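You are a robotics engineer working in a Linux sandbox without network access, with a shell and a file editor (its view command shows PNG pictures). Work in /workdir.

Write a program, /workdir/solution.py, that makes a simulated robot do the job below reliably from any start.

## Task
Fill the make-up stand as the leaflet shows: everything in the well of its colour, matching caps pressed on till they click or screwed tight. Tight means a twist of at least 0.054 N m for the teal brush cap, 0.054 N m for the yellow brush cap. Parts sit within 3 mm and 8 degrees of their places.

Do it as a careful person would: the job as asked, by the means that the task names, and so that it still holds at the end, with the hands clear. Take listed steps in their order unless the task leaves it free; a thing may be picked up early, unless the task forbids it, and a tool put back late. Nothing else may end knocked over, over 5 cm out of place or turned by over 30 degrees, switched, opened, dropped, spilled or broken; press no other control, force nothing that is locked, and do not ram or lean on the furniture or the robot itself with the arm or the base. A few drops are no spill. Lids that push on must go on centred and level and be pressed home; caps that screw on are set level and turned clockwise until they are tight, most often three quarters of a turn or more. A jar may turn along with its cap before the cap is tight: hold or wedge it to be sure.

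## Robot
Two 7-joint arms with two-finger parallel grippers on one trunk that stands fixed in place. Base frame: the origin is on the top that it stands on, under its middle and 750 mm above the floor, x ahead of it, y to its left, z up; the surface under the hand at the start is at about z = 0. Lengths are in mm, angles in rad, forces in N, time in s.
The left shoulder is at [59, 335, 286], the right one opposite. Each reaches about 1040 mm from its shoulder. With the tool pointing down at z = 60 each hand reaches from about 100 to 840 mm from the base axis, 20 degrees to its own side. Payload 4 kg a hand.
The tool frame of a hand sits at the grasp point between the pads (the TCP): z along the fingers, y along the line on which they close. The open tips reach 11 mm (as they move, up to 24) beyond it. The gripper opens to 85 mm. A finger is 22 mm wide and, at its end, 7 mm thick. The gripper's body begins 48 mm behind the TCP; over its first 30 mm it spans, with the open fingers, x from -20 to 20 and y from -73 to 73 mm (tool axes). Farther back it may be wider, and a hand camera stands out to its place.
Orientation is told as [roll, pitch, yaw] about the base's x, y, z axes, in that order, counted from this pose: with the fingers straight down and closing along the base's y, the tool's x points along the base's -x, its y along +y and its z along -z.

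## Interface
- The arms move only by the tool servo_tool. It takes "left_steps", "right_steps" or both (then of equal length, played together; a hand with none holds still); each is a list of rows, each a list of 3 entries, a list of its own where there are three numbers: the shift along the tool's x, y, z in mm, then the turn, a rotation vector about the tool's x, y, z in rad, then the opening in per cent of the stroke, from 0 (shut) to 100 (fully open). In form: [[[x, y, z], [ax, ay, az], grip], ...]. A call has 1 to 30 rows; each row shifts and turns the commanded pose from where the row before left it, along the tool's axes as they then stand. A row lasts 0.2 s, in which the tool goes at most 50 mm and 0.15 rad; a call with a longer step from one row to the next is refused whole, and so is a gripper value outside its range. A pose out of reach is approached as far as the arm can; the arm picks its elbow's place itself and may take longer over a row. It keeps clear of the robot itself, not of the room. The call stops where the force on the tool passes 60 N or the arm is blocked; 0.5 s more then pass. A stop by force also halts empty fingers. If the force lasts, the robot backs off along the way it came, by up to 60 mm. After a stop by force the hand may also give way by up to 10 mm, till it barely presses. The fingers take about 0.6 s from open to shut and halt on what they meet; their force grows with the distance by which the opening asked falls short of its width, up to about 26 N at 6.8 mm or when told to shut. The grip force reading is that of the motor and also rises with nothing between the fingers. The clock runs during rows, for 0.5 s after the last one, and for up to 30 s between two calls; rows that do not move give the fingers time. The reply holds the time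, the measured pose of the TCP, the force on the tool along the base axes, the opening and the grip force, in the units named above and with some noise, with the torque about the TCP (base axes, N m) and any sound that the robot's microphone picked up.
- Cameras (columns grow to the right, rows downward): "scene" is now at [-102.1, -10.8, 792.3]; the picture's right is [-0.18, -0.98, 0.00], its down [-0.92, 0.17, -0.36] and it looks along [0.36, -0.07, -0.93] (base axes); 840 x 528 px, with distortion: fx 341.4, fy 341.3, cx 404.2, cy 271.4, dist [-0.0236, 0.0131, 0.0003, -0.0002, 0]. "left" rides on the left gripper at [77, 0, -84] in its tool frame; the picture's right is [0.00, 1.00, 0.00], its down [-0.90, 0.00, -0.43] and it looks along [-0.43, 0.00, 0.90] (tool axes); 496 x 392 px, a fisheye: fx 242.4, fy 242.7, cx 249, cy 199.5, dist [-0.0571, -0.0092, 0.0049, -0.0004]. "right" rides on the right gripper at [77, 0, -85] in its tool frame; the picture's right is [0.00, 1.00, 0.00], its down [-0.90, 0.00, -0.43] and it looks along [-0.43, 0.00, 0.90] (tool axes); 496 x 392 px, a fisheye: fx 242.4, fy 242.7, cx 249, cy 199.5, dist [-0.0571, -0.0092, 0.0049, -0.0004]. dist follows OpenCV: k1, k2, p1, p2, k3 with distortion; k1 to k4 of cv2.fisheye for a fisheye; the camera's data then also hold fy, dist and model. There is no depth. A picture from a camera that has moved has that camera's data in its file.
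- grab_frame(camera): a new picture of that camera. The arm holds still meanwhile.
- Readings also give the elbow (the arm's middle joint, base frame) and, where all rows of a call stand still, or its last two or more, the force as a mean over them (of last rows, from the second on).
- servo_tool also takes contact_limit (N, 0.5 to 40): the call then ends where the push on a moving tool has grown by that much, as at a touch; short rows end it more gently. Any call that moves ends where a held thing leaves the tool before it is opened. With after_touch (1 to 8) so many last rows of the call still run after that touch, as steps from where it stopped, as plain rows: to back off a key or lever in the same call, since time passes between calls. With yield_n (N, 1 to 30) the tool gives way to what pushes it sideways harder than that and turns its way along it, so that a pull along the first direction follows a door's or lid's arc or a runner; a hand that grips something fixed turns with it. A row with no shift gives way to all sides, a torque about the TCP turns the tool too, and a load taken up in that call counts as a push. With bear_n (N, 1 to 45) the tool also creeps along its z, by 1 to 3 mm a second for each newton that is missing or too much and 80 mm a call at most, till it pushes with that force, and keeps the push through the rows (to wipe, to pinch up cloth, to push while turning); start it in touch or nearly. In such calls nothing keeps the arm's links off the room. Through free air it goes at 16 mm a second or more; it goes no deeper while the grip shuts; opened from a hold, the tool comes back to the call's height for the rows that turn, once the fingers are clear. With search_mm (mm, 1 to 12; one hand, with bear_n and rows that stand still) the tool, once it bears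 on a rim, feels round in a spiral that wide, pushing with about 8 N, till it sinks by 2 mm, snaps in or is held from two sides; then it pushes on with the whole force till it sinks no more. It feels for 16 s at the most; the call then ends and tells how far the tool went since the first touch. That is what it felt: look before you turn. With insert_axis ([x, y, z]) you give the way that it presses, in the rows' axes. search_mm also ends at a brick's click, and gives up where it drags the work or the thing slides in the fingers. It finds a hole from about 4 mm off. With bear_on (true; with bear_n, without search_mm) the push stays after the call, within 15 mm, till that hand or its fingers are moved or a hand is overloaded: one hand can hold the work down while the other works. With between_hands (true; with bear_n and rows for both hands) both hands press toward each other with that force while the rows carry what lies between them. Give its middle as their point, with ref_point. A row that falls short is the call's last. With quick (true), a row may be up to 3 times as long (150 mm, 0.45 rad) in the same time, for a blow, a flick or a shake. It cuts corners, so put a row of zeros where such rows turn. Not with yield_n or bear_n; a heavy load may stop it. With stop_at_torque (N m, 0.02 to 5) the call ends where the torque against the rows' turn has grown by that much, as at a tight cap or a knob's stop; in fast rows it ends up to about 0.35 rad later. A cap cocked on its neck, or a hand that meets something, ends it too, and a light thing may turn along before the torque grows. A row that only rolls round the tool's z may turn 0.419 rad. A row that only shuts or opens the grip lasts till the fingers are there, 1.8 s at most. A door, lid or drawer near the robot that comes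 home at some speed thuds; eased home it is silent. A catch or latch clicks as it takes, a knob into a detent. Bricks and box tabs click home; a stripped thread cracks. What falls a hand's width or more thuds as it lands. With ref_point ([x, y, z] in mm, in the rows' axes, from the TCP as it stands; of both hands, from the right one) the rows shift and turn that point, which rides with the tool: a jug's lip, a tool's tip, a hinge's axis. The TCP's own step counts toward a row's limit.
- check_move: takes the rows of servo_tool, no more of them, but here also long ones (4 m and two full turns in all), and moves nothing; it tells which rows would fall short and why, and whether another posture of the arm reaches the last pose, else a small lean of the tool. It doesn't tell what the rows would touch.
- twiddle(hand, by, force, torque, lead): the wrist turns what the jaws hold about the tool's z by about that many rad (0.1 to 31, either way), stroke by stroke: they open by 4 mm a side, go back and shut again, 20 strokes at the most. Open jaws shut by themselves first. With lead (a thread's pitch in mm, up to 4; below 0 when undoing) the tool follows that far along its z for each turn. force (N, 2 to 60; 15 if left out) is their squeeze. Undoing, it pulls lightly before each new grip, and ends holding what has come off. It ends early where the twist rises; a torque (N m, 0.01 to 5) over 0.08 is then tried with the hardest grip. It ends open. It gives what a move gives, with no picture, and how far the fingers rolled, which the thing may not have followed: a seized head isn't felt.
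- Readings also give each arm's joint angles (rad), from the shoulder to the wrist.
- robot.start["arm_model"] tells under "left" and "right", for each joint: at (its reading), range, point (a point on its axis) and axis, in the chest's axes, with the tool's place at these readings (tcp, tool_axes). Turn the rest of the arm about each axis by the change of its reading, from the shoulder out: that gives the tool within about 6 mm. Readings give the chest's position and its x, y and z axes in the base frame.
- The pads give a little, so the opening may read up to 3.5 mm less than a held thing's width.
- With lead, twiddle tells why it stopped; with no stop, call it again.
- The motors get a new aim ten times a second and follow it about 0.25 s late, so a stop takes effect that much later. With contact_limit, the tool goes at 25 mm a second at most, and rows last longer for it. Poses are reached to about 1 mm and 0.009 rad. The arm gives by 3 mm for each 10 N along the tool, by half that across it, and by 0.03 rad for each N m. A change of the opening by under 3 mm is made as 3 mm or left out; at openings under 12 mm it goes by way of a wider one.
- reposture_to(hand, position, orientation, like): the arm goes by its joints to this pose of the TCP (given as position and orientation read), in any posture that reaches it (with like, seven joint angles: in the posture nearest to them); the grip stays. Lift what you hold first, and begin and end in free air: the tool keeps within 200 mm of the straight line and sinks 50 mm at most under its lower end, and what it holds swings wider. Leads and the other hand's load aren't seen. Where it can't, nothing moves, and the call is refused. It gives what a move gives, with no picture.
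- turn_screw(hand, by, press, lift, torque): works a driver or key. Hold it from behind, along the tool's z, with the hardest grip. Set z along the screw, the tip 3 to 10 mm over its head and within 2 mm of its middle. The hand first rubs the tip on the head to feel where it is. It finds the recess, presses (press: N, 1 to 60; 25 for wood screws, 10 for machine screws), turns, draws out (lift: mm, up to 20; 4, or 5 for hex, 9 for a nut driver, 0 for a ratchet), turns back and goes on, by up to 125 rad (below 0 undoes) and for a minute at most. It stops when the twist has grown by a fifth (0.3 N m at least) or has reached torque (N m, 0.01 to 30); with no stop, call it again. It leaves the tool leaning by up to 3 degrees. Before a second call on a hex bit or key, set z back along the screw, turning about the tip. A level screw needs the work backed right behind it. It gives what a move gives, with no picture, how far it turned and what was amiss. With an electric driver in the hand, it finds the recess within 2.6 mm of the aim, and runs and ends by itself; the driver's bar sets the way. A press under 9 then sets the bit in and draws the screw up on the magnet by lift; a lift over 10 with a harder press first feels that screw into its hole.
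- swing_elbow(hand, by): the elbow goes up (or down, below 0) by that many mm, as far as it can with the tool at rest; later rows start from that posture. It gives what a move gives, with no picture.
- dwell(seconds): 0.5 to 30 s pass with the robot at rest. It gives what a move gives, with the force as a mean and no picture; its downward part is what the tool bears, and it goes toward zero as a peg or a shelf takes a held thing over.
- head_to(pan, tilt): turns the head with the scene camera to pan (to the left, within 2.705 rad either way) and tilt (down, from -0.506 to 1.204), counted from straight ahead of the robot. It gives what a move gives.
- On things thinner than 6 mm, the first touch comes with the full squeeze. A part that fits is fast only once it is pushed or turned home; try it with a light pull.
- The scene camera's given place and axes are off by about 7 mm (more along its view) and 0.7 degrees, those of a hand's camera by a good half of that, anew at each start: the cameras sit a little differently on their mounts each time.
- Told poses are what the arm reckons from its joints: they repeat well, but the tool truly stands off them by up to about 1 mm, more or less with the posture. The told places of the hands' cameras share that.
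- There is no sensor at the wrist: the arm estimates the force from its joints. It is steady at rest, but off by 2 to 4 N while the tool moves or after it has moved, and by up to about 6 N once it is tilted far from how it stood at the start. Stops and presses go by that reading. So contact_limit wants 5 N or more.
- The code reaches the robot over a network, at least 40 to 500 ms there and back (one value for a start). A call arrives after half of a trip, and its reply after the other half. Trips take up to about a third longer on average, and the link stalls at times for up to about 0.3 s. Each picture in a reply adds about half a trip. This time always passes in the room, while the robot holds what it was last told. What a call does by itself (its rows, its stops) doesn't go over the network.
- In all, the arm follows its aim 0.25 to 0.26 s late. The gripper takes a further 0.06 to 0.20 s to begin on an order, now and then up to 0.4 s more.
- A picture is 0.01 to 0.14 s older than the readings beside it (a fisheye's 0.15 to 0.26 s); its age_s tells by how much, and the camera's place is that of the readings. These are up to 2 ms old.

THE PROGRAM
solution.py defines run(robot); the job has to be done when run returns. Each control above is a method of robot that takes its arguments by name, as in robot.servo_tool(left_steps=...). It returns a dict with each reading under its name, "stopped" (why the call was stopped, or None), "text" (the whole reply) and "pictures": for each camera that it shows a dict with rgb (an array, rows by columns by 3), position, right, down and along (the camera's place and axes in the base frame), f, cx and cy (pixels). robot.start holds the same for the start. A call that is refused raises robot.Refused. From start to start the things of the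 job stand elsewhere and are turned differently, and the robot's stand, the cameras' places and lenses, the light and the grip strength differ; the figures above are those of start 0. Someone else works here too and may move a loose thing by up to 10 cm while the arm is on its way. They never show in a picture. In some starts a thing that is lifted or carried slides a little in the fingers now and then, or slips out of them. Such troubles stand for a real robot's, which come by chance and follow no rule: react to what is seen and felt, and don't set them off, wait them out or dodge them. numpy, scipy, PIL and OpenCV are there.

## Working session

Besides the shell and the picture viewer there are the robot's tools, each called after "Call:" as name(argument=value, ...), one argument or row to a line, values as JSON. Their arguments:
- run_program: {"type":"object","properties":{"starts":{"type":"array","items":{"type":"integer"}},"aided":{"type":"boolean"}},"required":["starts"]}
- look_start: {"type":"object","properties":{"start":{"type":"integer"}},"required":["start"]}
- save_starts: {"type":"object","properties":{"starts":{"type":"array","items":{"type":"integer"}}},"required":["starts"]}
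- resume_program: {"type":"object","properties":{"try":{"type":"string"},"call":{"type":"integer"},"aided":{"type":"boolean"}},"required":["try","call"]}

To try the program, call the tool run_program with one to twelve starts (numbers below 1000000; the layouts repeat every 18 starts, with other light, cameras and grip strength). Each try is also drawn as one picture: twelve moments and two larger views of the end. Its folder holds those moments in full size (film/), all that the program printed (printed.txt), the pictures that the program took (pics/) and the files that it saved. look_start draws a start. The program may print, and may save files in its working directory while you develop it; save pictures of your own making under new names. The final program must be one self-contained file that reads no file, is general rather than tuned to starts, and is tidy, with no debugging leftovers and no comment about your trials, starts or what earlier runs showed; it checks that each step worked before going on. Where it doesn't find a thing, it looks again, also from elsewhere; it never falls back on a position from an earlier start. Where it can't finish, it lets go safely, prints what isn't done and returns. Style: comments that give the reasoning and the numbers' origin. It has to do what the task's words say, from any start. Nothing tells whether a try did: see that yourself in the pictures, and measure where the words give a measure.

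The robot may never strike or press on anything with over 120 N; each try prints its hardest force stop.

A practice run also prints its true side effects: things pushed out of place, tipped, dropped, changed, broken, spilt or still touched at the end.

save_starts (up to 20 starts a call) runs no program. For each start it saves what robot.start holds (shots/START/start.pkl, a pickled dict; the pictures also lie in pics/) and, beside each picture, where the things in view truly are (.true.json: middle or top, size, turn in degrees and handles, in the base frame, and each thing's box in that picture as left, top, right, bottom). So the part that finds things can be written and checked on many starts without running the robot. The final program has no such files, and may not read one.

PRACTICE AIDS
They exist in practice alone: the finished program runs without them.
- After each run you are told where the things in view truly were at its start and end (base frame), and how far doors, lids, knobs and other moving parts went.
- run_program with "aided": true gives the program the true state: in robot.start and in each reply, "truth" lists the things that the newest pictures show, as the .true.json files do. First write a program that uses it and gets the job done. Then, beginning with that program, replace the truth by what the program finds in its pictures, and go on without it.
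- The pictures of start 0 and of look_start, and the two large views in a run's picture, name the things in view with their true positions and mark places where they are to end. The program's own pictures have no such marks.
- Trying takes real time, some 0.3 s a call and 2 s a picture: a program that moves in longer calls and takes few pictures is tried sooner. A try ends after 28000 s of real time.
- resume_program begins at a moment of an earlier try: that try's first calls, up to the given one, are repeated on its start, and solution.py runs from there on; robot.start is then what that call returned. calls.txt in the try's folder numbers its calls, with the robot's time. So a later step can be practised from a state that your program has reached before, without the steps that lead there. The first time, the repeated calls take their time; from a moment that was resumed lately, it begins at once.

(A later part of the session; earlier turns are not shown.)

```bash
cd /workdir; cat src/e_scene.py src/f_arm.py
```

```text
from d_find import *
# ---------------------------------------------------------------------------------------------
# What the robot must keep clear of
# ---------------------------------------------------------------------------------------------

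CLUTTER_TOP = 126.0     # the tallest loose thing, the blusher brush, ends 122 mm over the table
HOVER = 146.0           # between places, the lowest point of a hand and its load keeps to this height


def block(frame, low, high, margin, rounding=0.0):
    low, high = np.array(low, float), np.array(high, float)
    return frame @ pose(at=(low + high) / 2), (high - low) / 2, rounding, margin


def post(frame, x, y, radius, top, margin):
    return block(frame, (x - radius, y - radius, 0), (x + radius, y + radius, top), margin, radius)


def blocks_of(part, frame, margin):
    return [block(frame, points.min(0), points.max(0), margin,
                  2.5 if part.square and paint == part.colour else points[:, 0].max())
            for paint, points in part.pieces if paint != "hole"]


class Solids:
    """Blocks with rounded upright edges and a safety margin. The robot is tested against them as balls."""

    def __init__(self, blocks):
        frames, self.half, self.rounding, self.margin = (np.array(column, np.float32) for column in zip(*blocks))
        self.back, self.middle = np.linalg.inv(frames), frames[:, :3, 3]
        self.extent = (abs(frames[:, :3, :3]) @ self.half[..., None])[..., 0] + self.margin[:, None]

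    def gaps(self, points, radii, enough):
        """The gap (mm) round each ball, up to `enough`."""
        flat = points.reshape(-1, 3).astype(np.float32)
        reach = self.extent + np.max(radii) + enough
        near = ((self.middle + reach > flat.min(0)) & (self.middle - reach < flat.max(0))).all(1)
        x, y, z = np.moveaxis(abs(self.back[near, :3, :3] @ flat.T + self.back[near, :3, 3:])
                              - self.half[near, :, None], 1, 0)

        def corner(a, b):
            return np.sqrt(np.maximum(a, 0) ** 2 + np.maximum(b, 0) ** 2) + np.minimum(np.maximum(a, b), 0)

        rounding = self.rounding[near, None]
        distance = corner(corner(x + rounding, y + rounding) - rounding, z) - self.margin[near, None]
        return np.minimum(distance.min(0, initial=1e4).reshape(points.shape[:-1]) - radii, enough)


class Scene:
    """Where everything is, as last seen. A part's frame is None while its place is unknown."""

    def __init__(self):
        self.stand, self.boards, self.room, self.cloth = make_stand(), {}, None, None
        self.parts = [Part(colour, kind) for kind in STEPS for colour in WELLS
                      if WELLS[colour][0] == HOSTS.get(kind, kind)]
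        self.placed = {}        # the poses of the parts in the stand, in the stand's frame
        self.done, self.given_up = set(), set()

    def host(self, part):
        """The part that this cap goes on; None for what isn't a cap."""
        return next((p for p in self.parts if (p.colour, p.kind) == (part.colour, HOSTS.get(part.kind))), None)

    def cap_on(self, part):
        return next((cap for cap in self.placed if self.host(cap) is part), None)

    def missing(self):
        return [part for part in self.parts if part.frame is None and part not in self.given_up]

    def place(self, part, frame):
        part.frame, part.sunk = frame, max(STAND_TOP - frame[2, 3], 0.1)
        self.placed[part] = inverse(self.stand.frame) @ frame

    def lose(self, part):
        part.last_seen, part.frame, part.turned = part.middle(), None, 0.0
        self.placed.pop(part, None)
        self.done.discard(part)

    def goal(self, part):
        host = self.host(part)
        if host in self.placed:
            return flat_pose(*host.frame[:2, 3], SEATS[part.kind], yaw_of(self.stand.frame))
        return self.stand.frame @ pose(at=(*WELLS[part.colour][1], SEATS[part.kind]))

    def move_stand(self, frame):
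        self.stand.frame = flat_pose(*frame[:2, 3], 0, yaw_of(frame))
        for part, inside in self.placed.items():
            part.frame = self.stand.frame @ inside

    def others(self, *left_out):
        return [part for part in self.parts if part.frame is not None and part not in left_out]

    def floor_at(self, points):
        """The height of the table, a board or the stand at these points."""
        return np.max([thing.high[2] * (abs(apply(inverse(thing.frame), points)[..., :2]) < thing.high[:2]).all(-1)
                       for thing in (self.stand, *self.boards.values())], 0)

    def furnish(self, leaflet, castor):
        """The fixed obstacles. What wasn't seen is taken to be as near as it could be."""
        base, left, right = np.eye(4), self.boards["left"].frame, self.boards["right"].frame
        left, right = pose(at=left[:3, 3]), pose(at=right[:3, 3])
        if leaflet is None:
            card = block(between(left, right, 0.5), (125, -290, 0), (400, 290, 265), 10)
        else:
            card = block(leaflet @ pose(turn((np.pi / 2 - LEAFLET_SLOPE) * EY)),
                         (0, -LEAFLET_HALF, 0), (150, LEAFLET_HALF, LEAFLET_HEIGHT), 12)
        castor = shifted(left, (-15, 175, 0)) if castor is None else castor
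        self.room = Solids([
            card,
            block(castor, (10, -20, 50), (373, 216, 724), 7),           # the trolley's trays
            block(castor, (-10, -12, 35), (20, 200, 724), 7), post(castor, 0, 0, 18, 40, 3),        # its legs
            block(left, (290, -1500, 0), (900, 1500, 90), 10),          # ornaments along the wall
            block(left, (350, -1500, 0), (900, 1500, 1500), 10),        # the wall
            block(base, (250, -1500, 840), (1200, 1500, 1500), 10),     # its shelf
            block(right, (-100, -900, 0), (600, -280, 250), 10),        # the washing and the baskets
            post(base, 0, 0, 42, 900, 8), post(base, 60, 330, 50, 330, 8), post(base, 60, -330, 50, 330, 8),
        ])

    def ground(self, *more):
        """Flat tops are known to a fraction of a mm, so the fingertips may come very near."""
        return Solids([block(np.eye(4), (-2000, -2000, -500), (2000, 2000, 0), 1.2),
                       block(self.stand.frame, self.stand.low, self.stand.high, 2.5),
                       *(block(board.frame, board.low, board.high, 1.2) for board in self.boards.values()), *more])

    def clutter(self, *left_out, nudge=0.0):
        """Fittings and parts. The fingers may roll a part that lies loose aside by `nudge` mm."""
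        blocks = [post(self.boards[hand].frame, *fitting, 1.5) for hand in HANDS for fitting in FITTINGS[hand]]
        for part in self.others(*left_out):
            blocks += blocks_of(part, part.frame, 2.0 - nudge * (abs(part.frame[2, 2]) < 0.7))
        return Solids(blocks)

    def over_cloth(self, points):
        """The height of points over the heap of washing, whose rise from its edge was found by touch."""
        if self.cloth is None:
            return points[..., 2]
        inside = np.maximum(-on_map(self.cloth, points) - 3, 0)
        return points[..., 2] - np.minimum(0.4 * inside + 0.003 * inside ** 2, 180)

    def room_gaps(self, points, radii, enough):
        over = self.over_cloth(points)
        return np.minimum(self.room.gaps(points, radii, enough), np.where(points[..., 2] - over > 12, over - radii, 1e4))
from e_scene import *
# ---------------------------------------------------------------------------------------------
# Moving the arms
# ---------------------------------------------------------------------------------------------

STROKE = 85.0
# Balls (x, y, z, radius in the tool frame) round the gripper's body, its plug, the cameras and the wrist.
HAND_BODY = np.array([(0, 0, -112, 42), (-40, 0, -100, 24), (74, 0, -98, 32), (54, 24, -150, 30), (54, -24, -150, 30),
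                      (0, 0, -160, 46), (0, 0, -205, 46), (0, 0, -250, 48), (0, 0, -309, 66)], float)


@lru_cache(None)
def hand_balls(width):
    """The hand as a few balls that enclose it."""
    tip = finger_tip(width)
    finger = np.array([(0, width / 2 + 5, tip - 9, 15), (0, width / 2 + 12, tip - 30, 19),
                       (0, width / 2 + 18, tip - 52, 23), (0, 40, -68, 30)])
    return np.vstack([finger, finger * (1, -1, 1, 1), HAND_BODY])


@lru_cache(None)
def hand_points(width):
    """The hand in detail: the fingers and the palm as balls without size on their faces."""
    points = []
    for spacing, grid in hand_blocks(width):
        for axis in range(3):
            first, last = np.take(grid, 0, axis), np.take(grid, 1, axis)
            grid = np.linspace(first, last, int(norm(last - first).max() / spacing) + 2, axis=axis)
        outer = np.ones(grid.shape[:3], bool)
        outer[1:-1, 1:-1, 1:-1] = False
        points.append(np.pad(grid[outer], ((0, 0), (0, 1))))
    return np.vstack(points + [HAND_BODY])


def hover_over(tool, balls):
    """The tool pose straight over this one at which it may travel."""
    return shifted(tool, (HOVER - (apply(tool, balls[:, :3])[:, 2] - balls[:, 3]).min()) * EZ)


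def steps_between(a, b, length, angle):
    """The shares of the way from a to b at which even steps of at most this size end."""
    count = int(np.ceil(max(*np.divide(apart(a, b), (length, angle)), 1e-6)))
    return np.arange(1, count + 1) / count


def ball_gaps(points, radii, others):
    """For each posture of one arm, its least gap to the balls (points, radii) of the other."""
    centres, sizes = others[0].reshape(-1, 3), np.broadcast_to(others[1], others[0].shape[:-1]).ravel()
    return np.array([(cdist(row, centres) - sizes - radii[:, None]).min() for row in points])


class Arm:
    """One arm. `aim` is the pose that the servo was last told, `load` the balls round what the hand holds."""

    def __init__(self, robot, readings, scene, hand):
        self.robot, self.readings, self.scene, self.hand = robot, readings, scene, hand
        chest = pose(np.array(readings["chest axes"]).T, readings["chest position"])
        self.chain = Chain(readings["arm_model"][hand], chest)
        self.aim, self.opening, self.load = self.tool, STROKE, np.zeros((0, 4))
        self.side, self.mount, self.other = np.sign(self.chain.shoulder[1]), np.eye(4), None
        self.way_back = []      # the poses by which the hand gets out of the clutter

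    @property
    def tool(self):
        axes = Rotation.from_euler("xyz", self.readings[self.hand + "_orientation"]).as_matrix() @ TOOL_DOWN
        return pose(axes, self.readings[self.hand + "_position"])

    @property
    def joints(self):
        return np.array(self.readings[self.hand + "_joint angles"])

    @property
    def width(self):
        return float(np.clip(self.readings[self.hand + "_gripper_width"], 0, STROKE))

    def look(self):
        view = View(self.robot.grab_frame(camera=self.hand)["pictures"][self.hand], self.mount, 0.5)
        view.usable = view.open_to(None, [make_hand(arm.tool, arm.width) for arm in (self, self.other)])
        return view

    # ---- servo ------------------------------------------------------------------------------

    def play(self, poses, still=0, **options):
        """Send one row for each pose, and so many still ones. Gives the text of the replies."""
        poses, text = list(poses) + [poses[-1] if len(poses) else self.aim] * still, ""
        for first in range(0, len(poses), 30):
            rows = []
            for goal in poses[first:first + 30]:
                step, self.aim = inverse(self.aim) @ goal, goal
                rows.append([step[:3, 3].round(6).tolist(), turn_of(step[:3, :3]).round(8).tolist(),
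                             100 * self.opening / STROKE])
            reply = self.robot.servo_tool(**{self.hand + "_steps": rows}, **options)
            self.readings.update(reply)
            text += reply["text"]
            distance, angle = apart(self.aim, self.tool)
            if reply["stopped"] or "bear_n" in options or distance > 10 or angle > 0.08 or "out of reach" in text:
                self.aim = self.tool
                if "bear_n" in options or "changed by as much" in text:
                    break
                raise self.halted(reply)
        return text

    def halted(self, reply):
        why = reply["stopped"] or "it fell short"
        return (Dropped if len(self.load) and "left the" in why else Hitch)(f"the {self.hand} arm stopped: {why}")

    def move(self, *goals, speed=1.0, still=2):
        """Go through free air in straight lines. The last row is split up so that the arm stops without a swing."""
        poses = [self.aim]
        for goal in goals:
            step = inverse(poses[-1]) @ goal
            rolls_only = norm(step[:3, 3]) < 1e-6 and step[2, 2] > 1 - 1e-12
            shares = steps_between(poses[-1], goal, 48 * speed, 0.41 if rolls_only else 0.145 * speed)
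            poses += [between(poses[-1], goal, share) for share in shares]
        poses.insert(-1, between(poses[-2], poses[-1], 0.75))
        self.play(poses[1:], still)
        if still:       # the servo's own aim is only known through the readings, which stick by up to 0.5 mm
            self.aim = between(self.aim, self.tool, 0.4)

    def feel(self, goal, limit, step=5.0):
        """Go straight toward a pose till the push grows by `limit` N. Gives the text and whether it did."""
        text = self.play([between(self.aim, goal, share) for share in steps_between(self.aim, goal, step, 0.05)],
                         contact_limit=limit)
        return text, "changed by as much" in text

    def grip(self, opening):
        self.opening = opening
        return self.play([], still=2)

    def withdraw(self):
        path, self.way_back = self.way_back, []
        if path:
            self.move(*path, speed=0.4)

    def twiddle(self, by, torque, lead):
        """Turn what stands between the fingers. Gives how far they rolled and whether the torque was reached."""
        reply = self.robot.twiddle(hand=self.hand, by=by, force=15, torque=torque, **({"lead": lead} if lead else {}))
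        self.readings.update(reply)
        self.aim, self.opening = self.tool, self.width
        rolled = re.search(r"fingers rolled: *-?([\d.]*\d)", reply["text"])
        return float(rolled[1]) if rolled else 0.0, "rose to the torque" in reply["text"]

    # ---- planning ---------------------------------------------------------------------------

    def links(self, joints):
        """The balls round the upper arm, the elbow and the forearm for a batch of postures, and the tool's poses."""
        tool, points, _ = self.chain.forward(joints)
        elbow, wrist = points[:, 3], tool[:, :3, 3] - self.chain.hand * tool[:, :3, 2]
        centres = np.concatenate([np.linspace(self.chain.shoulder + 0 * elbow, elbow, 9, axis=1)[:, 1:],
                                  np.linspace(elbow, wrist, 7, axis=1)[:, 1:-1]], 1)
        return centres, np.array([56, 54, 52, 52, 52, 54, 60, 80, 60, 52, 50, 50, 54]), tool

    def body(self, joints):
        """The balls round the whole arm with its load."""
        centres, radii, tool = self.links(joints)
        hand = np.vstack([hand_balls(round(self.width)), hand_balls(round(self.opening))[:8], self.load])
        return np.concatenate([centres, apply(tool, hand[:, :3])], 1), np.append(radii, hand[:, 3])

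    def strain(self, joints):
        """How awkward each posture is: near a stop, near a lock or near the furniture. Infinite if it won't do."""
        centres, radii, tool = self.links(joints)
        room = self.scene.room_gaps(centres[:, 3:], radii[3:], 40).min(1)       # the first balls are at its own base
        own = (norm(apply(tool, HAND_BODY[:, :3])[:, :, None] - centres[:, None, :7])
               - HAND_BODY[:, 3:] - radii[:7]).min((1, 2))
        slack, agility = self.chain.slack(joints), self.chain.agility(joints)
        cost = ramp(-slack, -0.5, 0) + ramp(-room, -40, 0) + ramp(-agility, -0.12, 0) + ramp(-centres[:, 7, 2], -650, 0)
        fine = (slack > 0.06) & (agility > 0.035) & (room > 0) & (own > 10) & (centres[:, 7, 2] > 330)
        return np.where(fine, cost, np.inf)

    def trace(self, joints, path):
        """Follow a path from postures at its start. Of those that can: the worst strain, and all postures passed."""
        trail, cost = np.zeros((len(joints), 0, 7)), np.zeros(len(joints))
        poses = path[:1] + [between(a, b, share) for a, b in zip(path, path[1:])
                            for share in steps_between(a, b, 60, 0.25)]
        for goal in poses:
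            if not len(joints):
                break
            joints = self.chain.follow(joints, goal, 2)
            cost = np.maximum(cost, self.strain(joints))
            keep = np.isfinite(cost)
            joints, cost, trail = joints[keep], cost[keep], np.concatenate([trail, joints[:, None]], 1)[keep]
        return cost, trail

    def stances(self, path):
        if not all(len(self.chain.postures(goal)) for goal in path[1:]):
            return np.zeros(0), np.zeros((0, 1, 7))
        return self.trace(self.chain.postures(path[0]), path)

    def passes(self, trail, avoid):
        """Whether the arm can travel through these postures over the clutter, and past the balls to avoid."""
        points, radii = self.body(trail)
        lowest = (points[..., 2] - radii).min(1)
        gaps = self.scene.room_gaps(points[:, 3:], radii[3:], 10).min(1)
        return (lowest.min() > min(CLUTTER_TOP, lowest[0] - 2) and gaps.min() > min(0, gaps[0] - 1)
                and (avoid is None or ball_gaps(points, radii, avoid).min() > 10))

    def swing(self, a, b, avoid):
        """The postures passed when the joints turn evenly from a to b; None if that way isn't free."""
        trail = np.linspace(a, b, int(abs(b - a) @ (12, 12, 10, 10, 6, 6, 2)) + 3)
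        return trail if self.passes(trail[::4], avoid) and self.passes(trail, avoid) else None

    def route(self, path, avoid=None, end_off=None):
        """A way to the start of a path after which the arm can follow it; or None.

        Gives the swings that lead there (none if a straight line does) and all postures passed.
        The way keeps off the balls `avoid`, and its end off the balls `end_off`.
        """
        def ranked(costs, trails):
            if end_off is not None and len(costs):
                costs = np.where(ball_gaps(*self.body(trails[:, -1]), end_off) > 45, costs, np.inf)
            return [(costs[k], trails[k]) for k in np.argsort(costs) if np.isfinite(costs[k])]

        costs, trails = self.stances(path)
        if not len(costs):
            return None
        ends = ranked(costs + 0.25 * abs(trails[:, 0] - self.joints).max(1), trails)
        for cost, trail in ranked(*self.trace(self.joints[None], [self.aim] + path)):
            way = trail[:len(steps_between(self.aim, path[0], 60, 0.25)) + 1]
            if (not ends or cost < ends[0][0] + 0.6) and self.passes(way, avoid):
                return [], trail
        for _, trail in ends[:6]:
            direct = self.swing(self.joints, trail[0], avoid)
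            if direct is not None:
                return [direct], np.vstack([direct, trail])
        # No direct way: try by way of postures scattered ever wider round the middle of it.
        chance = np.random.default_rng(0)
        for spread, (_, trail) in product(np.linspace(0.15, 1.0, 80), ends[:4]):
            via = (self.joints + trail[0]) / 2 + spread * chance.normal(size=7) * (1, 0.6, 1, 0.6, 1, 1, 1)
            if np.isfinite(self.strain(via[None])[0]):
                first = self.swing(self.joints, via, avoid)
                second = None if first is None else self.swing(via, trail[0], avoid)
                if second is not None:
                    return [first, second], np.vstack([first, second, trail])
        return None

    # ---- travel -----------------------------------------------------------------------------

    def reposture(self, trail, goal=None):
        """Swing through postures, in pieces that bulge less than reposture_to allows (200 mm; 50 mm down)."""
        tools = self.chain.forward(trail)[0]
        places = tools[:, :3, 3]
        bulge = norm(places - np.linspace(places[0], places[-1], len(places))).max()
        if len(trail) > 4 and (bulge > 170 or places[:, 2].min() < places[[0, -1], 2].min() - 35):
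            self.reposture(trail[:len(trail) // 2 + 1])
            self.reposture(trail[len(trail) // 2:], goal)
            return
        goal = tools[-1] if goal is None else goal
        try:
            reply = self.robot.reposture_to(
                hand=self.hand, position=goal[:3, 3].tolist(), like=trail[-1].tolist(),
                orientation=Rotation.from_matrix(goal[:3, :3] @ TOOL_DOWN).as_euler("xyz").tolist())
        except self.robot.Refused as refusal:
            raise NoWay(f"the {self.hand} arm can't change its posture: {refusal}") from refusal
        self.readings.update(reply)
        self.aim = between(goal, self.tool, 1.0 if reply["stopped"] else 0.4)
        if reply["stopped"]:
            raise self.halted(reply)

    def follow_route(self, swings, goal):
        for trail in swings:
            self.reposture(trail, goal if trail is swings[-1] else None)
        self.move(goal)

    def travel(self, path):
        """Go to the first pose of a path, in a posture from which the arm can follow the rest."""
        found = self.route(path)
        if found is None:
            raise NoWay(f"the {self.hand} arm has no free way to {np.rint(path[0][:3, 3])}")
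        swings, trail = found
        self.other.make_way(self.body(trail))
        self.follow_route(swings, path[0])

    def make_way(self, swept):
        """Get out of the balls that the other arm will sweep, to a place over this arm's own side of the table."""
        if ball_gaps(*self.body(self.joints), swept)[0] > 30:
            return
        facing = yaw_of(self.tool @ pose(TOOL_DOWN))
        for y, x, yaw in product((330, 260, 190, 120, 420), (380, 280, 480, 180), (0, 1.5, -1.5)):
            rest = flat_pose(x, self.side * y, 300, facing + yaw) @ pose(TOOL_DOWN)
            balls = hand_balls(round(self.width))
            if (ball_gaps(apply(rest, balls[:, :3])[None], balls[:, 3], swept)[0] > 45
                    and self.scene.room_gaps(apply(rest, balls[:, :3]), balls[:, 3], 20).min() > 10):
                found = self.route([rest], self.other.body(self.other.joints), swept)
                if found:
                    self.follow_route(found[0], rest)
                    return
        raise NoWay(f"the {self.hand} arm can't make way")
```

```bash
cd /workdir; cat src/g_plan.py src/h_look.py
```

```text
from f_arm import *
# ---------------------------------------------------------------------------------------------
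# Choosing grips. Costs are in arbitrary points; about 4 stand for a whole extra move of the part.
# ---------------------------------------------------------------------------------------------

@dataclass(eq=False)
class Grip:
    cost: float
    tool: np.ndarray        # the tool's pose in the part's frame
    slant: tuple            # the lean (degrees) from the part's axis, and on which side the camera is


# A grip on a part at rest. The paths lead from the gripping pose up, with open fingers and with the part.
Hold = namedtuple("Hold", "arm grip opening empty loaded")
# Take a part by this hold to a pose on the table, or (spot = None) to its place in the stand.
Transfer = namedtuple("Transfer", "hold spot")
STEEPEST = 1.08         # the tool leans no more (rad), or the wrist would come down among the clutter
BACK_OFF = 40.0         # the open fingers come and go along their own length for so many mm


def cheapest(options, *tests, haste=0.3):
    """The (cost, item) that is about the cheapest after all tests, or None.

    A test gives an extra cost and a new item, or None. The slow tests are run only on what looks best so far.
    """
    heap = [(cost, number, 0, item) for number, (cost, item) in enumerate(options)]
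    heapify(heap)
    while heap:
        cost, number, passed, item = heappop(heap)
        if passed == len(tests):
            return cost + haste * passed, item
        result = tests[passed](item)
        if result:
            heappush(heap, (cost + result[0] - haste, number, passed + 1, result[1]))
    return None


@lru_cache(None)
def grips_of(kind):
    """All grips across a part's axis, from its top (lean 0) round to aslant from its foot."""
    part = Part("blue", kind)
    first, last = GRIP_ZONES[kind]
    solid = Solids(blocks_of(part, np.eye(4), 0))
    hand = hand_points(2 * part.radius + 1)
    heights = np.arange(first + 0.25, last, 0.5)
    lowest = 3 + max(STAND_TOP - SEATS[kind], 0)        # pads at this height just clear the stand's top
    grips = []
    for lean in (0, 12, 24, 35, 45, 55, 70, 90, 102, 114, 126, 140):
        sin, cos = np.sin(np.radians(lean)), np.cos(np.radians(lean))
        # How far the pads' leading corner gets past the axis: fully, down to what it lies on, or down to a board beside it.
        for past in {round(p, 1) for p in (11 * abs(cos) + 8 * sin, part.radius - 1.6, 5.4, 3.4) if lean > 30 or p > 10}:
            for bottom in np.arange(lowest % 5 - 20, last, 2.5 if lean == 90 and past < part.radius else 5):
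                tip = np.array([11 * abs(cos) - past, 0, bottom + 11 * sin])
                axes = axes_from((-sin, 0, -cos), EY)
                across, _, along = ((heights[:, None] * EZ - tip) @ axes).T
                held = heights[(abs(across) < 11) & (along < 0) & (along > -37.5)]
                length = len(held) / 2
                tool = pose(axes, tip - finger_tip(2 * part.radius) * axes[:, 2])
                if length >= 5 and solid.gaps(apply(tool, hand[:, :3]), hand[:, 3], 1).min() > 0:
                    cost = (0.04 * max(14 - length, 0) ** 2 + 0.02 * max(24 - length, 0) + 0.5 * max(7.8 - past, 0)
                            + 0.02 * abs(held.mean() - 0.42 * part.high[2]))
                    grips += [Grip(cost, tool @ pose(turn(flip * np.pi * EZ)), (lean, flip)) for flip in (0, 1)]
    return grips


def balls_of(part, frame):
    """Balls along a part's axis, about as thick as it is."""
    balls = []
    for paint, points in part.pieces:
        radius = points[:, 0].max()
        low, high = points[:, 2].min(), points[:, 2].max()
        inset = min(0.7 * radius, (high - low) / 2)
        if paint != "hole":
            balls += [(*apply(frame, z * EZ), radius) for z in np.linspace(low + inset, high - inset, 3)]
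    return np.array(balls)


class Site:
    """A part at rest in one pose, and the ways in which a hand can hold it there."""

    def __init__(self, scene, part, frame, shunned, without=(), nudge=0.0):
        self.scene, self.part, self.frame, self.shunned = scene, part, frame, shunned
        self.floor = scene.floor_at(part.middle(frame) + [30 * heading(angle) for angle in range(6)]).min() + 1.2
        self.in_stand = norm((scene.goal(part) - frame)[:3, 3]) < 8
        under = [p for p in (scene.host(part),) if p in scene.placed and self.in_stand]
        self.ground = scene.ground(*(post(np.eye(4), *frame[:2, 3], 1.4 * p.radius, frame[2, 3], 2) for p in under))
        self.clutter = scene.clutter(part, *under, *without, nudge=nudge)
        self.strains, self.hold = {}, lru_cache(None)(self.find_hold)
        if part.square:
            rolls = np.arange(4) * np.pi / 2
        elif abs(frame[2, 2]) > 0.9:
            rolls = np.radians(np.arange(0, 360, 15))
        else:                   # round the roll at which the fingers close level
            rolls = np.arctan2(frame[2, 1], frame[2, 0]) + np.radians([0, 8, -8, 15, -15, 25, -25, 40, -40])
        self.frames = frame @ np.array([pose(turn(roll * EZ)) for roll in rolls])
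        self.way_out = self.find_way_out()

    def find_way_out(self):
        """Shifts that bring the part out from under the trolley or the like, before it can be lifted."""
        balls = balls_of(self.part, self.frame)

        def headroom(shift):
            rising = balls[:, :3] + shift + np.arange(0, 130, 15)[:, None, None] * EZ
            return self.scene.room.gaps(rising, balls[:, 3], 60).min()

        def worth(shift):
            sliding = balls[:, :3] + np.linspace(14 * EZ, shift, 5)[:, None]
            return headroom(shift) + 4 * self.clutter.gaps(sliding, balls[:, 3], 2).min()

        if headroom(0) > 4:
            return []
        return [14 * EZ, max((35 * heading(angle) + 20 * EZ for angle in np.radians(np.arange(0, 360, 15))), key=worth)]

    def find_hold(self, arm, grip):
        """The best (cost, Hold) with this grip, at any roll about the part's axis; or None."""
        width = 2 * self.part.radius
        tools = self.frames @ grip.tool
        tilts = np.arccos(np.clip(-tools[:, 2, 2], -1, 1))
        spans = norm(apply(tools, [-arm.chain.hand * EZ])[:, 0] - arm.chain.shoulder)
        tips = [(x, y, finger_tip(width)) for x in (-11, 11) for y in (-width / 2 - 10, width / 2 + 10)]
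        options = []
        for roll in np.flatnonzero((tilts < STEEPEST) & (abs(spans - 475) < 235)
                                   & (apply(tools, tips)[..., 2].min(1) > self.floor)):
            if self.strains.get((arm, grip.slant, roll), 0) < np.inf:
                turning = np.arccos(np.clip((np.sum(tools[roll, :3, :3] * arm.aim[:3, :3]) - 1) / 2, -1, 1))
                failures = sum(norm(tools[roll, :3, 3] - tool[:3, 3]) < 25 and apart(tools[roll], tool)[1] < 0.3
                               for tool in self.shunned)
                options.append((tilts[roll] ** 2 + 0.1 * turning + 2.5 * failures, roll))

        def clear_of_room(roll):
            tool = tools[roll]
            back = shifted(tool, -BACK_OFF * tool[:3, 2])
            balls = hand_balls(width + 12)
            empty = [tool, back, hover_over(back, balls)]
            loaded = [tool] + [shifted(tool, shift) for shift in self.way_out]
            loaded.append(hover_over(loaded[-1], np.vstack([balls, balls_of(self.part, inverse(grip.tool))])))
            gap = min(self.scene.room_gaps(apply(np.array(poses), tested[:, :3]), tested[:, 3], 20).min()
                      for poses, tested in (([tool, back], HAND_BODY), ([empty[-1], loaded[-1]], balls)))
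            return (1.5 * (1 - gap / 20) ** 2, (roll, empty, loaded)) if gap > 0 else None

        def clear_of_clutter(item):
            roll, empty, loaded = item
            shut = self.gap(width, [loaded[0]]) and self.gap(width, along_path(loaded, (15, 35, 60, 90)))
            for spare, price in ((6, 0), (2.5, 0.5)):       # mm beside the part for each open finger
                opening = width + 2 * spare
                gap = shut and self.gap(opening, along_path(empty, (0, 12, 25, 40, 60, 85)))
                if gap:
                    return price + 1.5 * (1 - min(gap, shut) / 8) ** 2, (roll, Hold(arm, grip, opening, empty, loaded))
            return None

        def within_reach(item):
            roll, hold = item
            if (arm, grip.slant, roll) not in self.strains:
                costs, _ = arm.stances(hold.empty[::-1] + hold.loaded[1:])
                self.strains[arm, grip.slant, roll] = costs.min(initial=np.inf)
            strain = self.strains[arm, grip.slant, roll]
            return (strain, hold) if strain < np.inf else None

        return cheapest(options, clear_of_room, clear_of_clutter, within_reach)

    def gap(self, width, tools):
        """The hand's least gap to the clutter at these poses, up to 8 mm; 0 if it touches anything."""
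        hand = hand_points(width)
        points = apply(np.array(tools), hand[:, :3])
        low = points[..., 2] - hand[:, 3] < CLUTTER_TOP
        if not low.any():
            return 8.0
        points, radii = points[low], np.broadcast_to(hand[:, 3], low.shape)[low]
        if self.ground.gaps(points, radii, 1).min() < 0 or (self.scene.over_cloth(points) - radii).min() < -2:
            return 0.0
        return max(min(solids.gaps(points, radii, 8).min() for solids in (self.clutter, self.scene.room)), 0.0)


def along_path(path, distances):
    """The poses at these distances along a path without turns."""
    places = np.array([tool[:3, 3] for tool in path])
    way = np.append(0, np.cumsum(norm(np.diff(places, axis=0))))
    return [pose(path[0][:3, :3], [np.interp(d, way, column) for column in places.T]) for d in distances]


class Planner:
    def __init__(self, scene, arms):
        self.scene, self.arms = scene, arms
        self.shunned = []       # tool poses at which something went wrong

    def site(self, part, frame, **options):
        return Site(self.scene, part, frame, self.shunned, **options)

    def link(self, start, end):
        """The best (cost, Hold at the start) that suits both sites; or None."""
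        slopes = np.arccos(np.clip([start.frame[2, 2], end.frame[2, 2]], -1, 1))
        grips = grips_of(start.part.kind)
        least_tilts = slopes - np.radians([grip.slant[:1] for grip in grips])
        firmness = 2.5 if end.in_stand else 1       # fitting a part takes a better grip than moving it
        options = [(firmness * grip.cost + 6 * (arm.side * start.frame[1, 3] < -60) + tilts @ tilts,
                    (arm, grip, tilts ** 2))
                   for grip, tilts in zip(grips, least_tilts) if abs(tilts).max() < STEEPEST for arm in self.arms]

        def at_start(item):
            found = start.hold(*item[:2])
            return found and (found[0] - item[2][0], (*item, found[1]))

        def at_end(item):
            found = end.hold(*item[:2])
            return found and (found[0] - item[2][1], item[3])

        return cheapest(options, at_start, at_end, haste=0.8)

    def spots(self, part, near):
        """(cost, pose) for free places at which to put a part down, so that it can be taken from its top end."""
        scene = self.scene
        clutter = scene.clutter(part)
        grid = np.stack(np.meshgrid(np.arange(150, 461, 15), np.arange(-390, 391, 15), 0.0), -1).reshape(-1, 3)
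        grid[:, 2] = scene.floor_at(grid)
        grid = grid[grid[:, 2] < STAND_TOP]
        poses = [(0.0, part.lying(0, 0, 0, yaw)) for yaw in np.radians(np.arange(0, 360, 30))]
        if part.kind in ("nail polish", "lipstick", "lipstick cap"):
            poses.append((0.0 if part.square else 1.5, np.eye(4)))      # slim things might topple
        found = []
        for price, frame in poses:
            # The part, and room for the fingers beside it, must be on one level.
            area = [(0, y, z) for y in (-24, 0, 24) for z in np.linspace(part.low[2] - 8, part.high[2] + 8, 5)]
            area = apply(frame, area) if frame[2, 2] < 0.5 else [26 * heading(a) for a in range(6)] + [0 * EZ]
            points = grid[:, None] + np.multiply(area, (1, 1, 0)) + 8 * EZ
            gap = np.minimum(clutter.gaps(points, 0, 30), scene.room.gaps(points + 40 * EZ, 30, 30)).min(1)
            free = (gap > 2) & (scene.floor_at(points) == grid[:, 2:]).all(1) & (scene.over_cloth(points) > 7).all(1)
            wrists = grid + 330 * unit(frame[:3, 2] + EZ)
            unease = np.min([abs(norm(wrists - arm.chain.shoulder) - 450) for arm in self.arms], 0)
            roomy = scene.room_gaps(wrists, 75, 60)
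            free &= (unease < 170) & (roomy > 0)
            cost = (price + 1.5 * (1 - gap / 30) ** 2 + norm((grid - near)[:, :2]) / 300 + (unease / 170) ** 2
                    + (1 - roomy / 60) + ((grid[:, 0] - 320) / 130) ** 2)
            for _ in range(3):
                if free.any():
                    best = np.flatnonzero(free)[np.argmin(cost[free])]
                    found.append((cost[best], shifted(frame, grid[best])))
                    free &= norm(grid - grid[best]) > 70
        return found

    def detour(self, start, sure=True, away_from=None):
        """The best (cost, Transfer) from a site to a free spot; if sure, to one from which the stand can be reached."""
        part = start.part
        goal = self.site(part, self.scene.goal(part))

        def there(frame):
            site = self.site(part, frame)
            found = self.link(start, site)
            return found and (found[0], (site, found[1]))

        def onward(item):
            found = self.link(item[0], goal) if sure else (0.0,)
            return found and (found[0], Transfer(item[1], item[0].frame))

        spots = [(cost, frame) for cost, frame in self.spots(part, part.middle())
                 if away_from is None or norm(part.middle(frame) - away_from) > 150]
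        return self.link(start, start) and cheapest(spots, there, onward, haste=3.5)

    def transfer(self, part, **options):
        """The next move that brings a part nearer to its place, or None."""
        start = self.site(part, part.frame, **options)
        direct = self.link(start, self.site(part, self.scene.goal(part)))
        # The slope of a leaning part isn't seen well enough to fit it anywhere, so it is laid flat first.
        leaning = 0.12 < abs(part.frame[2, 2]) < 0.99
        plans = [(direct[0] + 20 * leaning, Transfer(direct[1], None))] if direct else []
        if not plans or plans[0][0] > 9:
            found = self.detour(start)
            if not found and not plans and part.frame[2, 2] < 0.99:
                found = self.detour(start, sure=False)
            plans += [found] if found else []
        return min(plans, key=lambda plan: plan[0])[1] if plans else None

    def next_move(self, parts):
        """(part, Transfer) for the first of these parts that can be taken, else for what is in its way; or None."""
        for nudge, part in product((0, 8), parts):
            found = self.transfer(part, nudge=nudge)
            if found:
                return part, found
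        for part in parts:
            near = [p for p in self.scene.others(part, *self.scene.placed) if norm(p.middle() - part.middle()) < 260
                    or norm(p.middle() - self.scene.goal(part)[:3, 3]) < 140]
            for without in [(p,) for p in near] + list(combinations(near, 2)):
                start = self.site(part, part.frame, without=without, nudge=8)
                for other in without if self.link(start, start) else ():
                    found = self.detour(self.site(other, other.frame, nudge=8), False, part.middle())
                    if found:
                        return other, found[1]
        return None
from g_plan import *
# ---------------------------------------------------------------------------------------------
# Keeping the scene up to date
# ---------------------------------------------------------------------------------------------

class Eyes:
    def __init__(self, robot, scene, arms):
        self.robot, self.scene, self.arms = robot, scene, arms

    def get_bearings(self):
        """Find the boards and the furniture in the first pictures, or else in new ones from higher up."""
        pictures, views = self.robot.start["pictures"].values(), []
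        for pan in (0.35, -0.35, None):
            for picture in pictures:
                views.append(View(picture, np.eye(4), 6))
                views[-1].usable = views[-1].open_to(None, [make_hand(arm.tool, arm.width) for arm in self.arms])
            boards = {hand: find_board(views, hand) for hand in HANDS}
            leaflet, castor = find_leaflet(views), boards["left"] and find_trolley(views, boards["left"])
            if pan is None or all(found is not None for found in (boards["right"], leaflet, castor)):
                break
            self.robot.head_to(pan=pan, tilt=1.15)
            for arm in self.arms:
                arm.move(shifted(arm.aim, 30 * EZ) @ pose(turn(pan * EZ)), speed=0.5)
            pictures = [self.robot.grab_frame(camera=camera)["pictures"][camera] for camera in ("scene", *HANDS)]
        if not all(boards.values()):
            raise Hitch("the boards with the parts are not in sight")
        self.scene.boards, self.leaflet, self.castor = boards, leaflet, castor
        self.scene.furnish(leaflet, castor)

    def look_round(self, arm, centre, height=220, count=4):
        """Views from a hand that points down over a place, or as near to it as it can, and rolls between them."""
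        balls = hand_balls(0)
        rolls = (np.arange(count) - (count - 1) / 2) * 6.1 / count
        shifts = [radius * heading(angle) for radius in range(0, 150, 25) for angle in np.arange(8 if radius else 1) * np.pi / 4]
        for shift in shifts:
            tool = flat_pose(*(centre + shift)[:2], height, yaw_of(arm.aim @ pose(TOOL_DOWN))) @ pose(TOOL_DOWN)
            all_round = tool @ np.array([pose(turn(roll * EZ)) for roll in np.arange(0, 6.2, 0.4)])
            costs, trails = arm.stances([tool])
            if (self.scene.room_gaps(apply(all_round, balls[:, :3]), balls[:, 3], 20).min() < 15
                    or costs.min(initial=np.inf) > 1.6):
                continue
            last_joint = trails[np.argmin(costs + abs(trails[:, 0] - arm.joints)[:, :6].max(1)), 0, 6]
            path = [tool @ pose(turn((roll - last_joint) * arm.chain.signs[6] * EZ))
                    for roll in (rolls if last_joint < 0 else -rolls)]
            if arm.route(path):
                arm.opening = 0.0
                arm.travel(path)
                views = [arm.look()]
                for a, b in zip(path, path[1:]):
                    arm.move(arm.aim @ inverse(a) @ b)
                    views.append(arm.look())
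                return views
        raise Hitch(f"the {arm.hand} hand can't get over {np.rint(centre[:2])}")

    def calibrate(self, arm):
        """Find the stand, and from it the camera's place on the hand. It fails if the stand is moved meanwhile."""
        scene = self.scene
        for _ in range(4):
            middle = between(*(board.frame for board in scene.boards.values()), 0.5)
            views = self.look_round(arm, (middle if scene.stand.frame is None else scene.stand.frame)[:3, 3], 180, 3)
            mount, misfit = solve_mount(views, scene.stand)
            self.find_stand(views)
            if misfit < 0.8:
                arm.mount = mount
                return
        raise Hitch(f"the {arm.hand} camera doesn't show the stand well")

    def survey(self):
        scene = self.scene
        self.get_bearings()
        looks = []
        for arm in self.arms[::-1]:
            self.calibrate(arm)
            views = self.look_round(arm, scene.boards[arm.hand].frame[:3, 3])
            board = scene.boards[arm.hand] = find_board(views, arm.hand) or scene.boards[arm.hand]
            if arm.hand == "right":
                scene.cloth = find_cloth(views, board)
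            else:
                castor = find_trolley(views, board)
                scene.furnish(self.leaflet, self.castor if castor is None else castor)
            looks.append((views, board.frame[:3, 3]))
        self.search(looks)

    def search(self, looks):
        """Look for all missing parts in (views, middle of their region), those with most of their colour first."""
        scene = self.scene
        dots = [Thing("dot", [round_piece(colour, (STAND_TOP, DOT_RADIUS + 1), at=dot)], scene.stand.frame, colour)
                for colour, (_, _, dot) in WELLS.items()]
        for part in sorted(scene.missing(), key=lambda part: part.kind == "lipstick"):
            part.sunk = 24 if part.kind == "blusher brush" else None        # it may stand in its holder
            found = [search_part(part, views, dots + scene.others(), scene.floor_at, norm(TABLE - centre) < 270)
                     for views, centre in looks]
            if any(found):
                part.frame = max(filter(None, found), key=lambda best: best.gain).frame
                part.ends_known = False
                if part.frame[2, 2] < 0.9:
                    part.sunk = None

    def find_missing(self):
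        """Look for missing parts where they were last seen, then all over the table."""
        scene = self.scene
        left, right = (scene.boards[hand].frame[:3, 3] for hand in HANDS)
        places = [part.last_seen for part in scene.missing() if part.last_seen is not None]
        places += [(left + right) / 2 + (x, 0, 0) for x in (70, -110)]
        places += [board + (x, side * y, 0) for x, y in ((0, 0), (130, 60), (-110, 150), (-130, -100))
                   for board, side in ((left, 1), (right, -1))]
        for place in places:
            if not scene.missing():
                return
            try:
                views = self.look_round(self.nearest_arm(place), place)
                self.find_stand(views)
            except Hitch as hitch:
                print(hitch)
                continue
            self.drop_gone(views, place)
            self.search([(views, place * (1, 1, 0))])
        scene.given_up.update(scene.missing())

    def nearest_arm(self, place):
        return min(self.arms, key=lambda arm: norm(arm.chain.shoulder - place) + norm(arm.aim[:3, 3] - place))

    # ---- checks in single pictures ----------------------------------------------------------

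    def masks(self, views, part, frame):
        """What can be seen of a part at this pose in each view."""
        others = self.scene.others(part)
        middle = part.middle(frame)
        if middle[2] < STAND_TOP + 10 and self.scene.floor_at(middle) < STAND_TOP:
            others.append(self.scene.stand)
        twins = [other for other in others if other.colour == part.colour and other is not self.scene.host(part)]
        return [view.open_to(middle, others) & view.open_to(None, twins) for view in views]

    def stand_fit(self, frame, views):
        """The stand's pose near this one; None if too few of its dots are where they should be."""
        scene = self.scene
        scene.move_stand(frame)
        masks = [view.open_to(None, scene.others()) for view in views]

        def prior(trial):
            return np.append(level_prior(0)(trial), (trial - frame)[:2, 3] / 3)

        frame = fit(scene.stand, frame, views, masks, prior)
        rings = [apply(frame, (points + points.mean(0)) / 2) for _, points in scene.stand.pieces[1:]]
        right = sum(likeness(views[-1:], masks[-1:], colour, ring).mean() for colour, ring in zip(WELLS, rings))
        in_sight = sum(sample(masks[-1], views[-1].project(ring)).mean() for ring in rings)
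        return frame if right >= 0.6 * in_sight - 0.3 else None

    def find_stand(self, views):
        """Update the stand's pose; tell how far (mm) its corners have moved."""
        scene, before = self.scene, self.scene.stand.frame
        frame = None if before is None else self.stand_fit(before, views)
        for view in views[::-1]:
            if frame is None and (rough := find_stand(view)) is not None:
                frame = self.stand_fit(rough, [view])
        if frame is None:
            if before is not None:
                scene.move_stand(before)
            raise Hitch("the stand is not in sight")
        scene.move_stand(frame)
        corners = scene.stand.pieces[0][1]
        return np.inf if before is None else norm(apply(scene.stand.frame, corners) - apply(before, corners)).max()

    def drop_gone(self, views, place):
        """Forget the parts round a place that the views no longer show; tell whether there were any."""
        gone = []
        for part in self.scene.others():
            if norm((part.middle() - place)[:2]) < 190 and self.scene.cap_on(part) is None:
                seen = match(part, part.frame, views, self.masks(views, part, part.frame))
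                if seen.area > 90 and seen.own < 0.1:
                    gone.append(part)
        for part in gone:
            self.scene.lose(part)
        return bool(gone)

    def check_round(self, views, place):
        """Make sure that nothing has been moved near a place to which a hand is about to go down."""
        moved = self.find_stand(views) > 8
        if self.drop_gone(views[-1:], place) or moved:
            raise Moved("something has been moved")

    def refit(self, part, views):
        """Correct where a resting part is and how it is turned. Its height and slope stay."""
        before = part.frame
        masks = self.masks(views, part, before)
        frame = fit(part, before, views, masks, resting_prior(part, before))
        seen = match(part, frame, views[-1:], masks[-1:])
        if seen.area > 60 and seen.own < LEAST_SHARE[part.kind]:
            self.scene.lose(part)
            raise Moved(f"the {part.name} is not where it was")
        yaw = turn_of(frame[:3, :3] @ before[:3, :3].T)[2] if part.square or abs(before[2, 2]) < 0.9 else 0.0
        core = apply(before, part.core)
        part.frame = nudged(before, np.append((apply(frame, part.core) - core) * (1, 1, 0), yaw * EZ), core)
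        if part in self.scene.placed:
            self.scene.place(part, part.frame)

    def check_ends(self, part, views):
        """Make sure, from near by, which way a part points."""
        evidence = end_evidence(part, part.frame, views, self.masks(views, part, part.frame))
        if evidence < -0.1 and not part.ends_known:
            part.frame, part.ends_known = part.reversed(part.frame), True
            raise Moved(f"the {part.name} points the other way")
        part.ends_known |= evidence > 0.1

    def in_hand(self, arm, part, held, view):
        """The pose in the tool frame at which a view shows a held part. It can only slide along the pads."""
        tool = arm.tool

        def prior(trial):
            off = inverse(tool) @ trial - held
            return np.concatenate([off[1, :3] / 0.01, apply(off, part.core) / (3, 0.3, 3), off[::2, 2] / 0.03])

        return on_pads(inverse(tool) @ fit(part, tool @ held, [view], [view.usable], prior, (10, 6, 4, 3, 2)), held)


def on_pads(held, like):
    """The nearest pose in the tool frame that is centred between the pads, with its y axis as in `like`."""
    return pose(axes_from(held[:3, 2] * (1, 0, 1), like[:3, 1]), held[:3, 3] * (1, 0, 1))
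```

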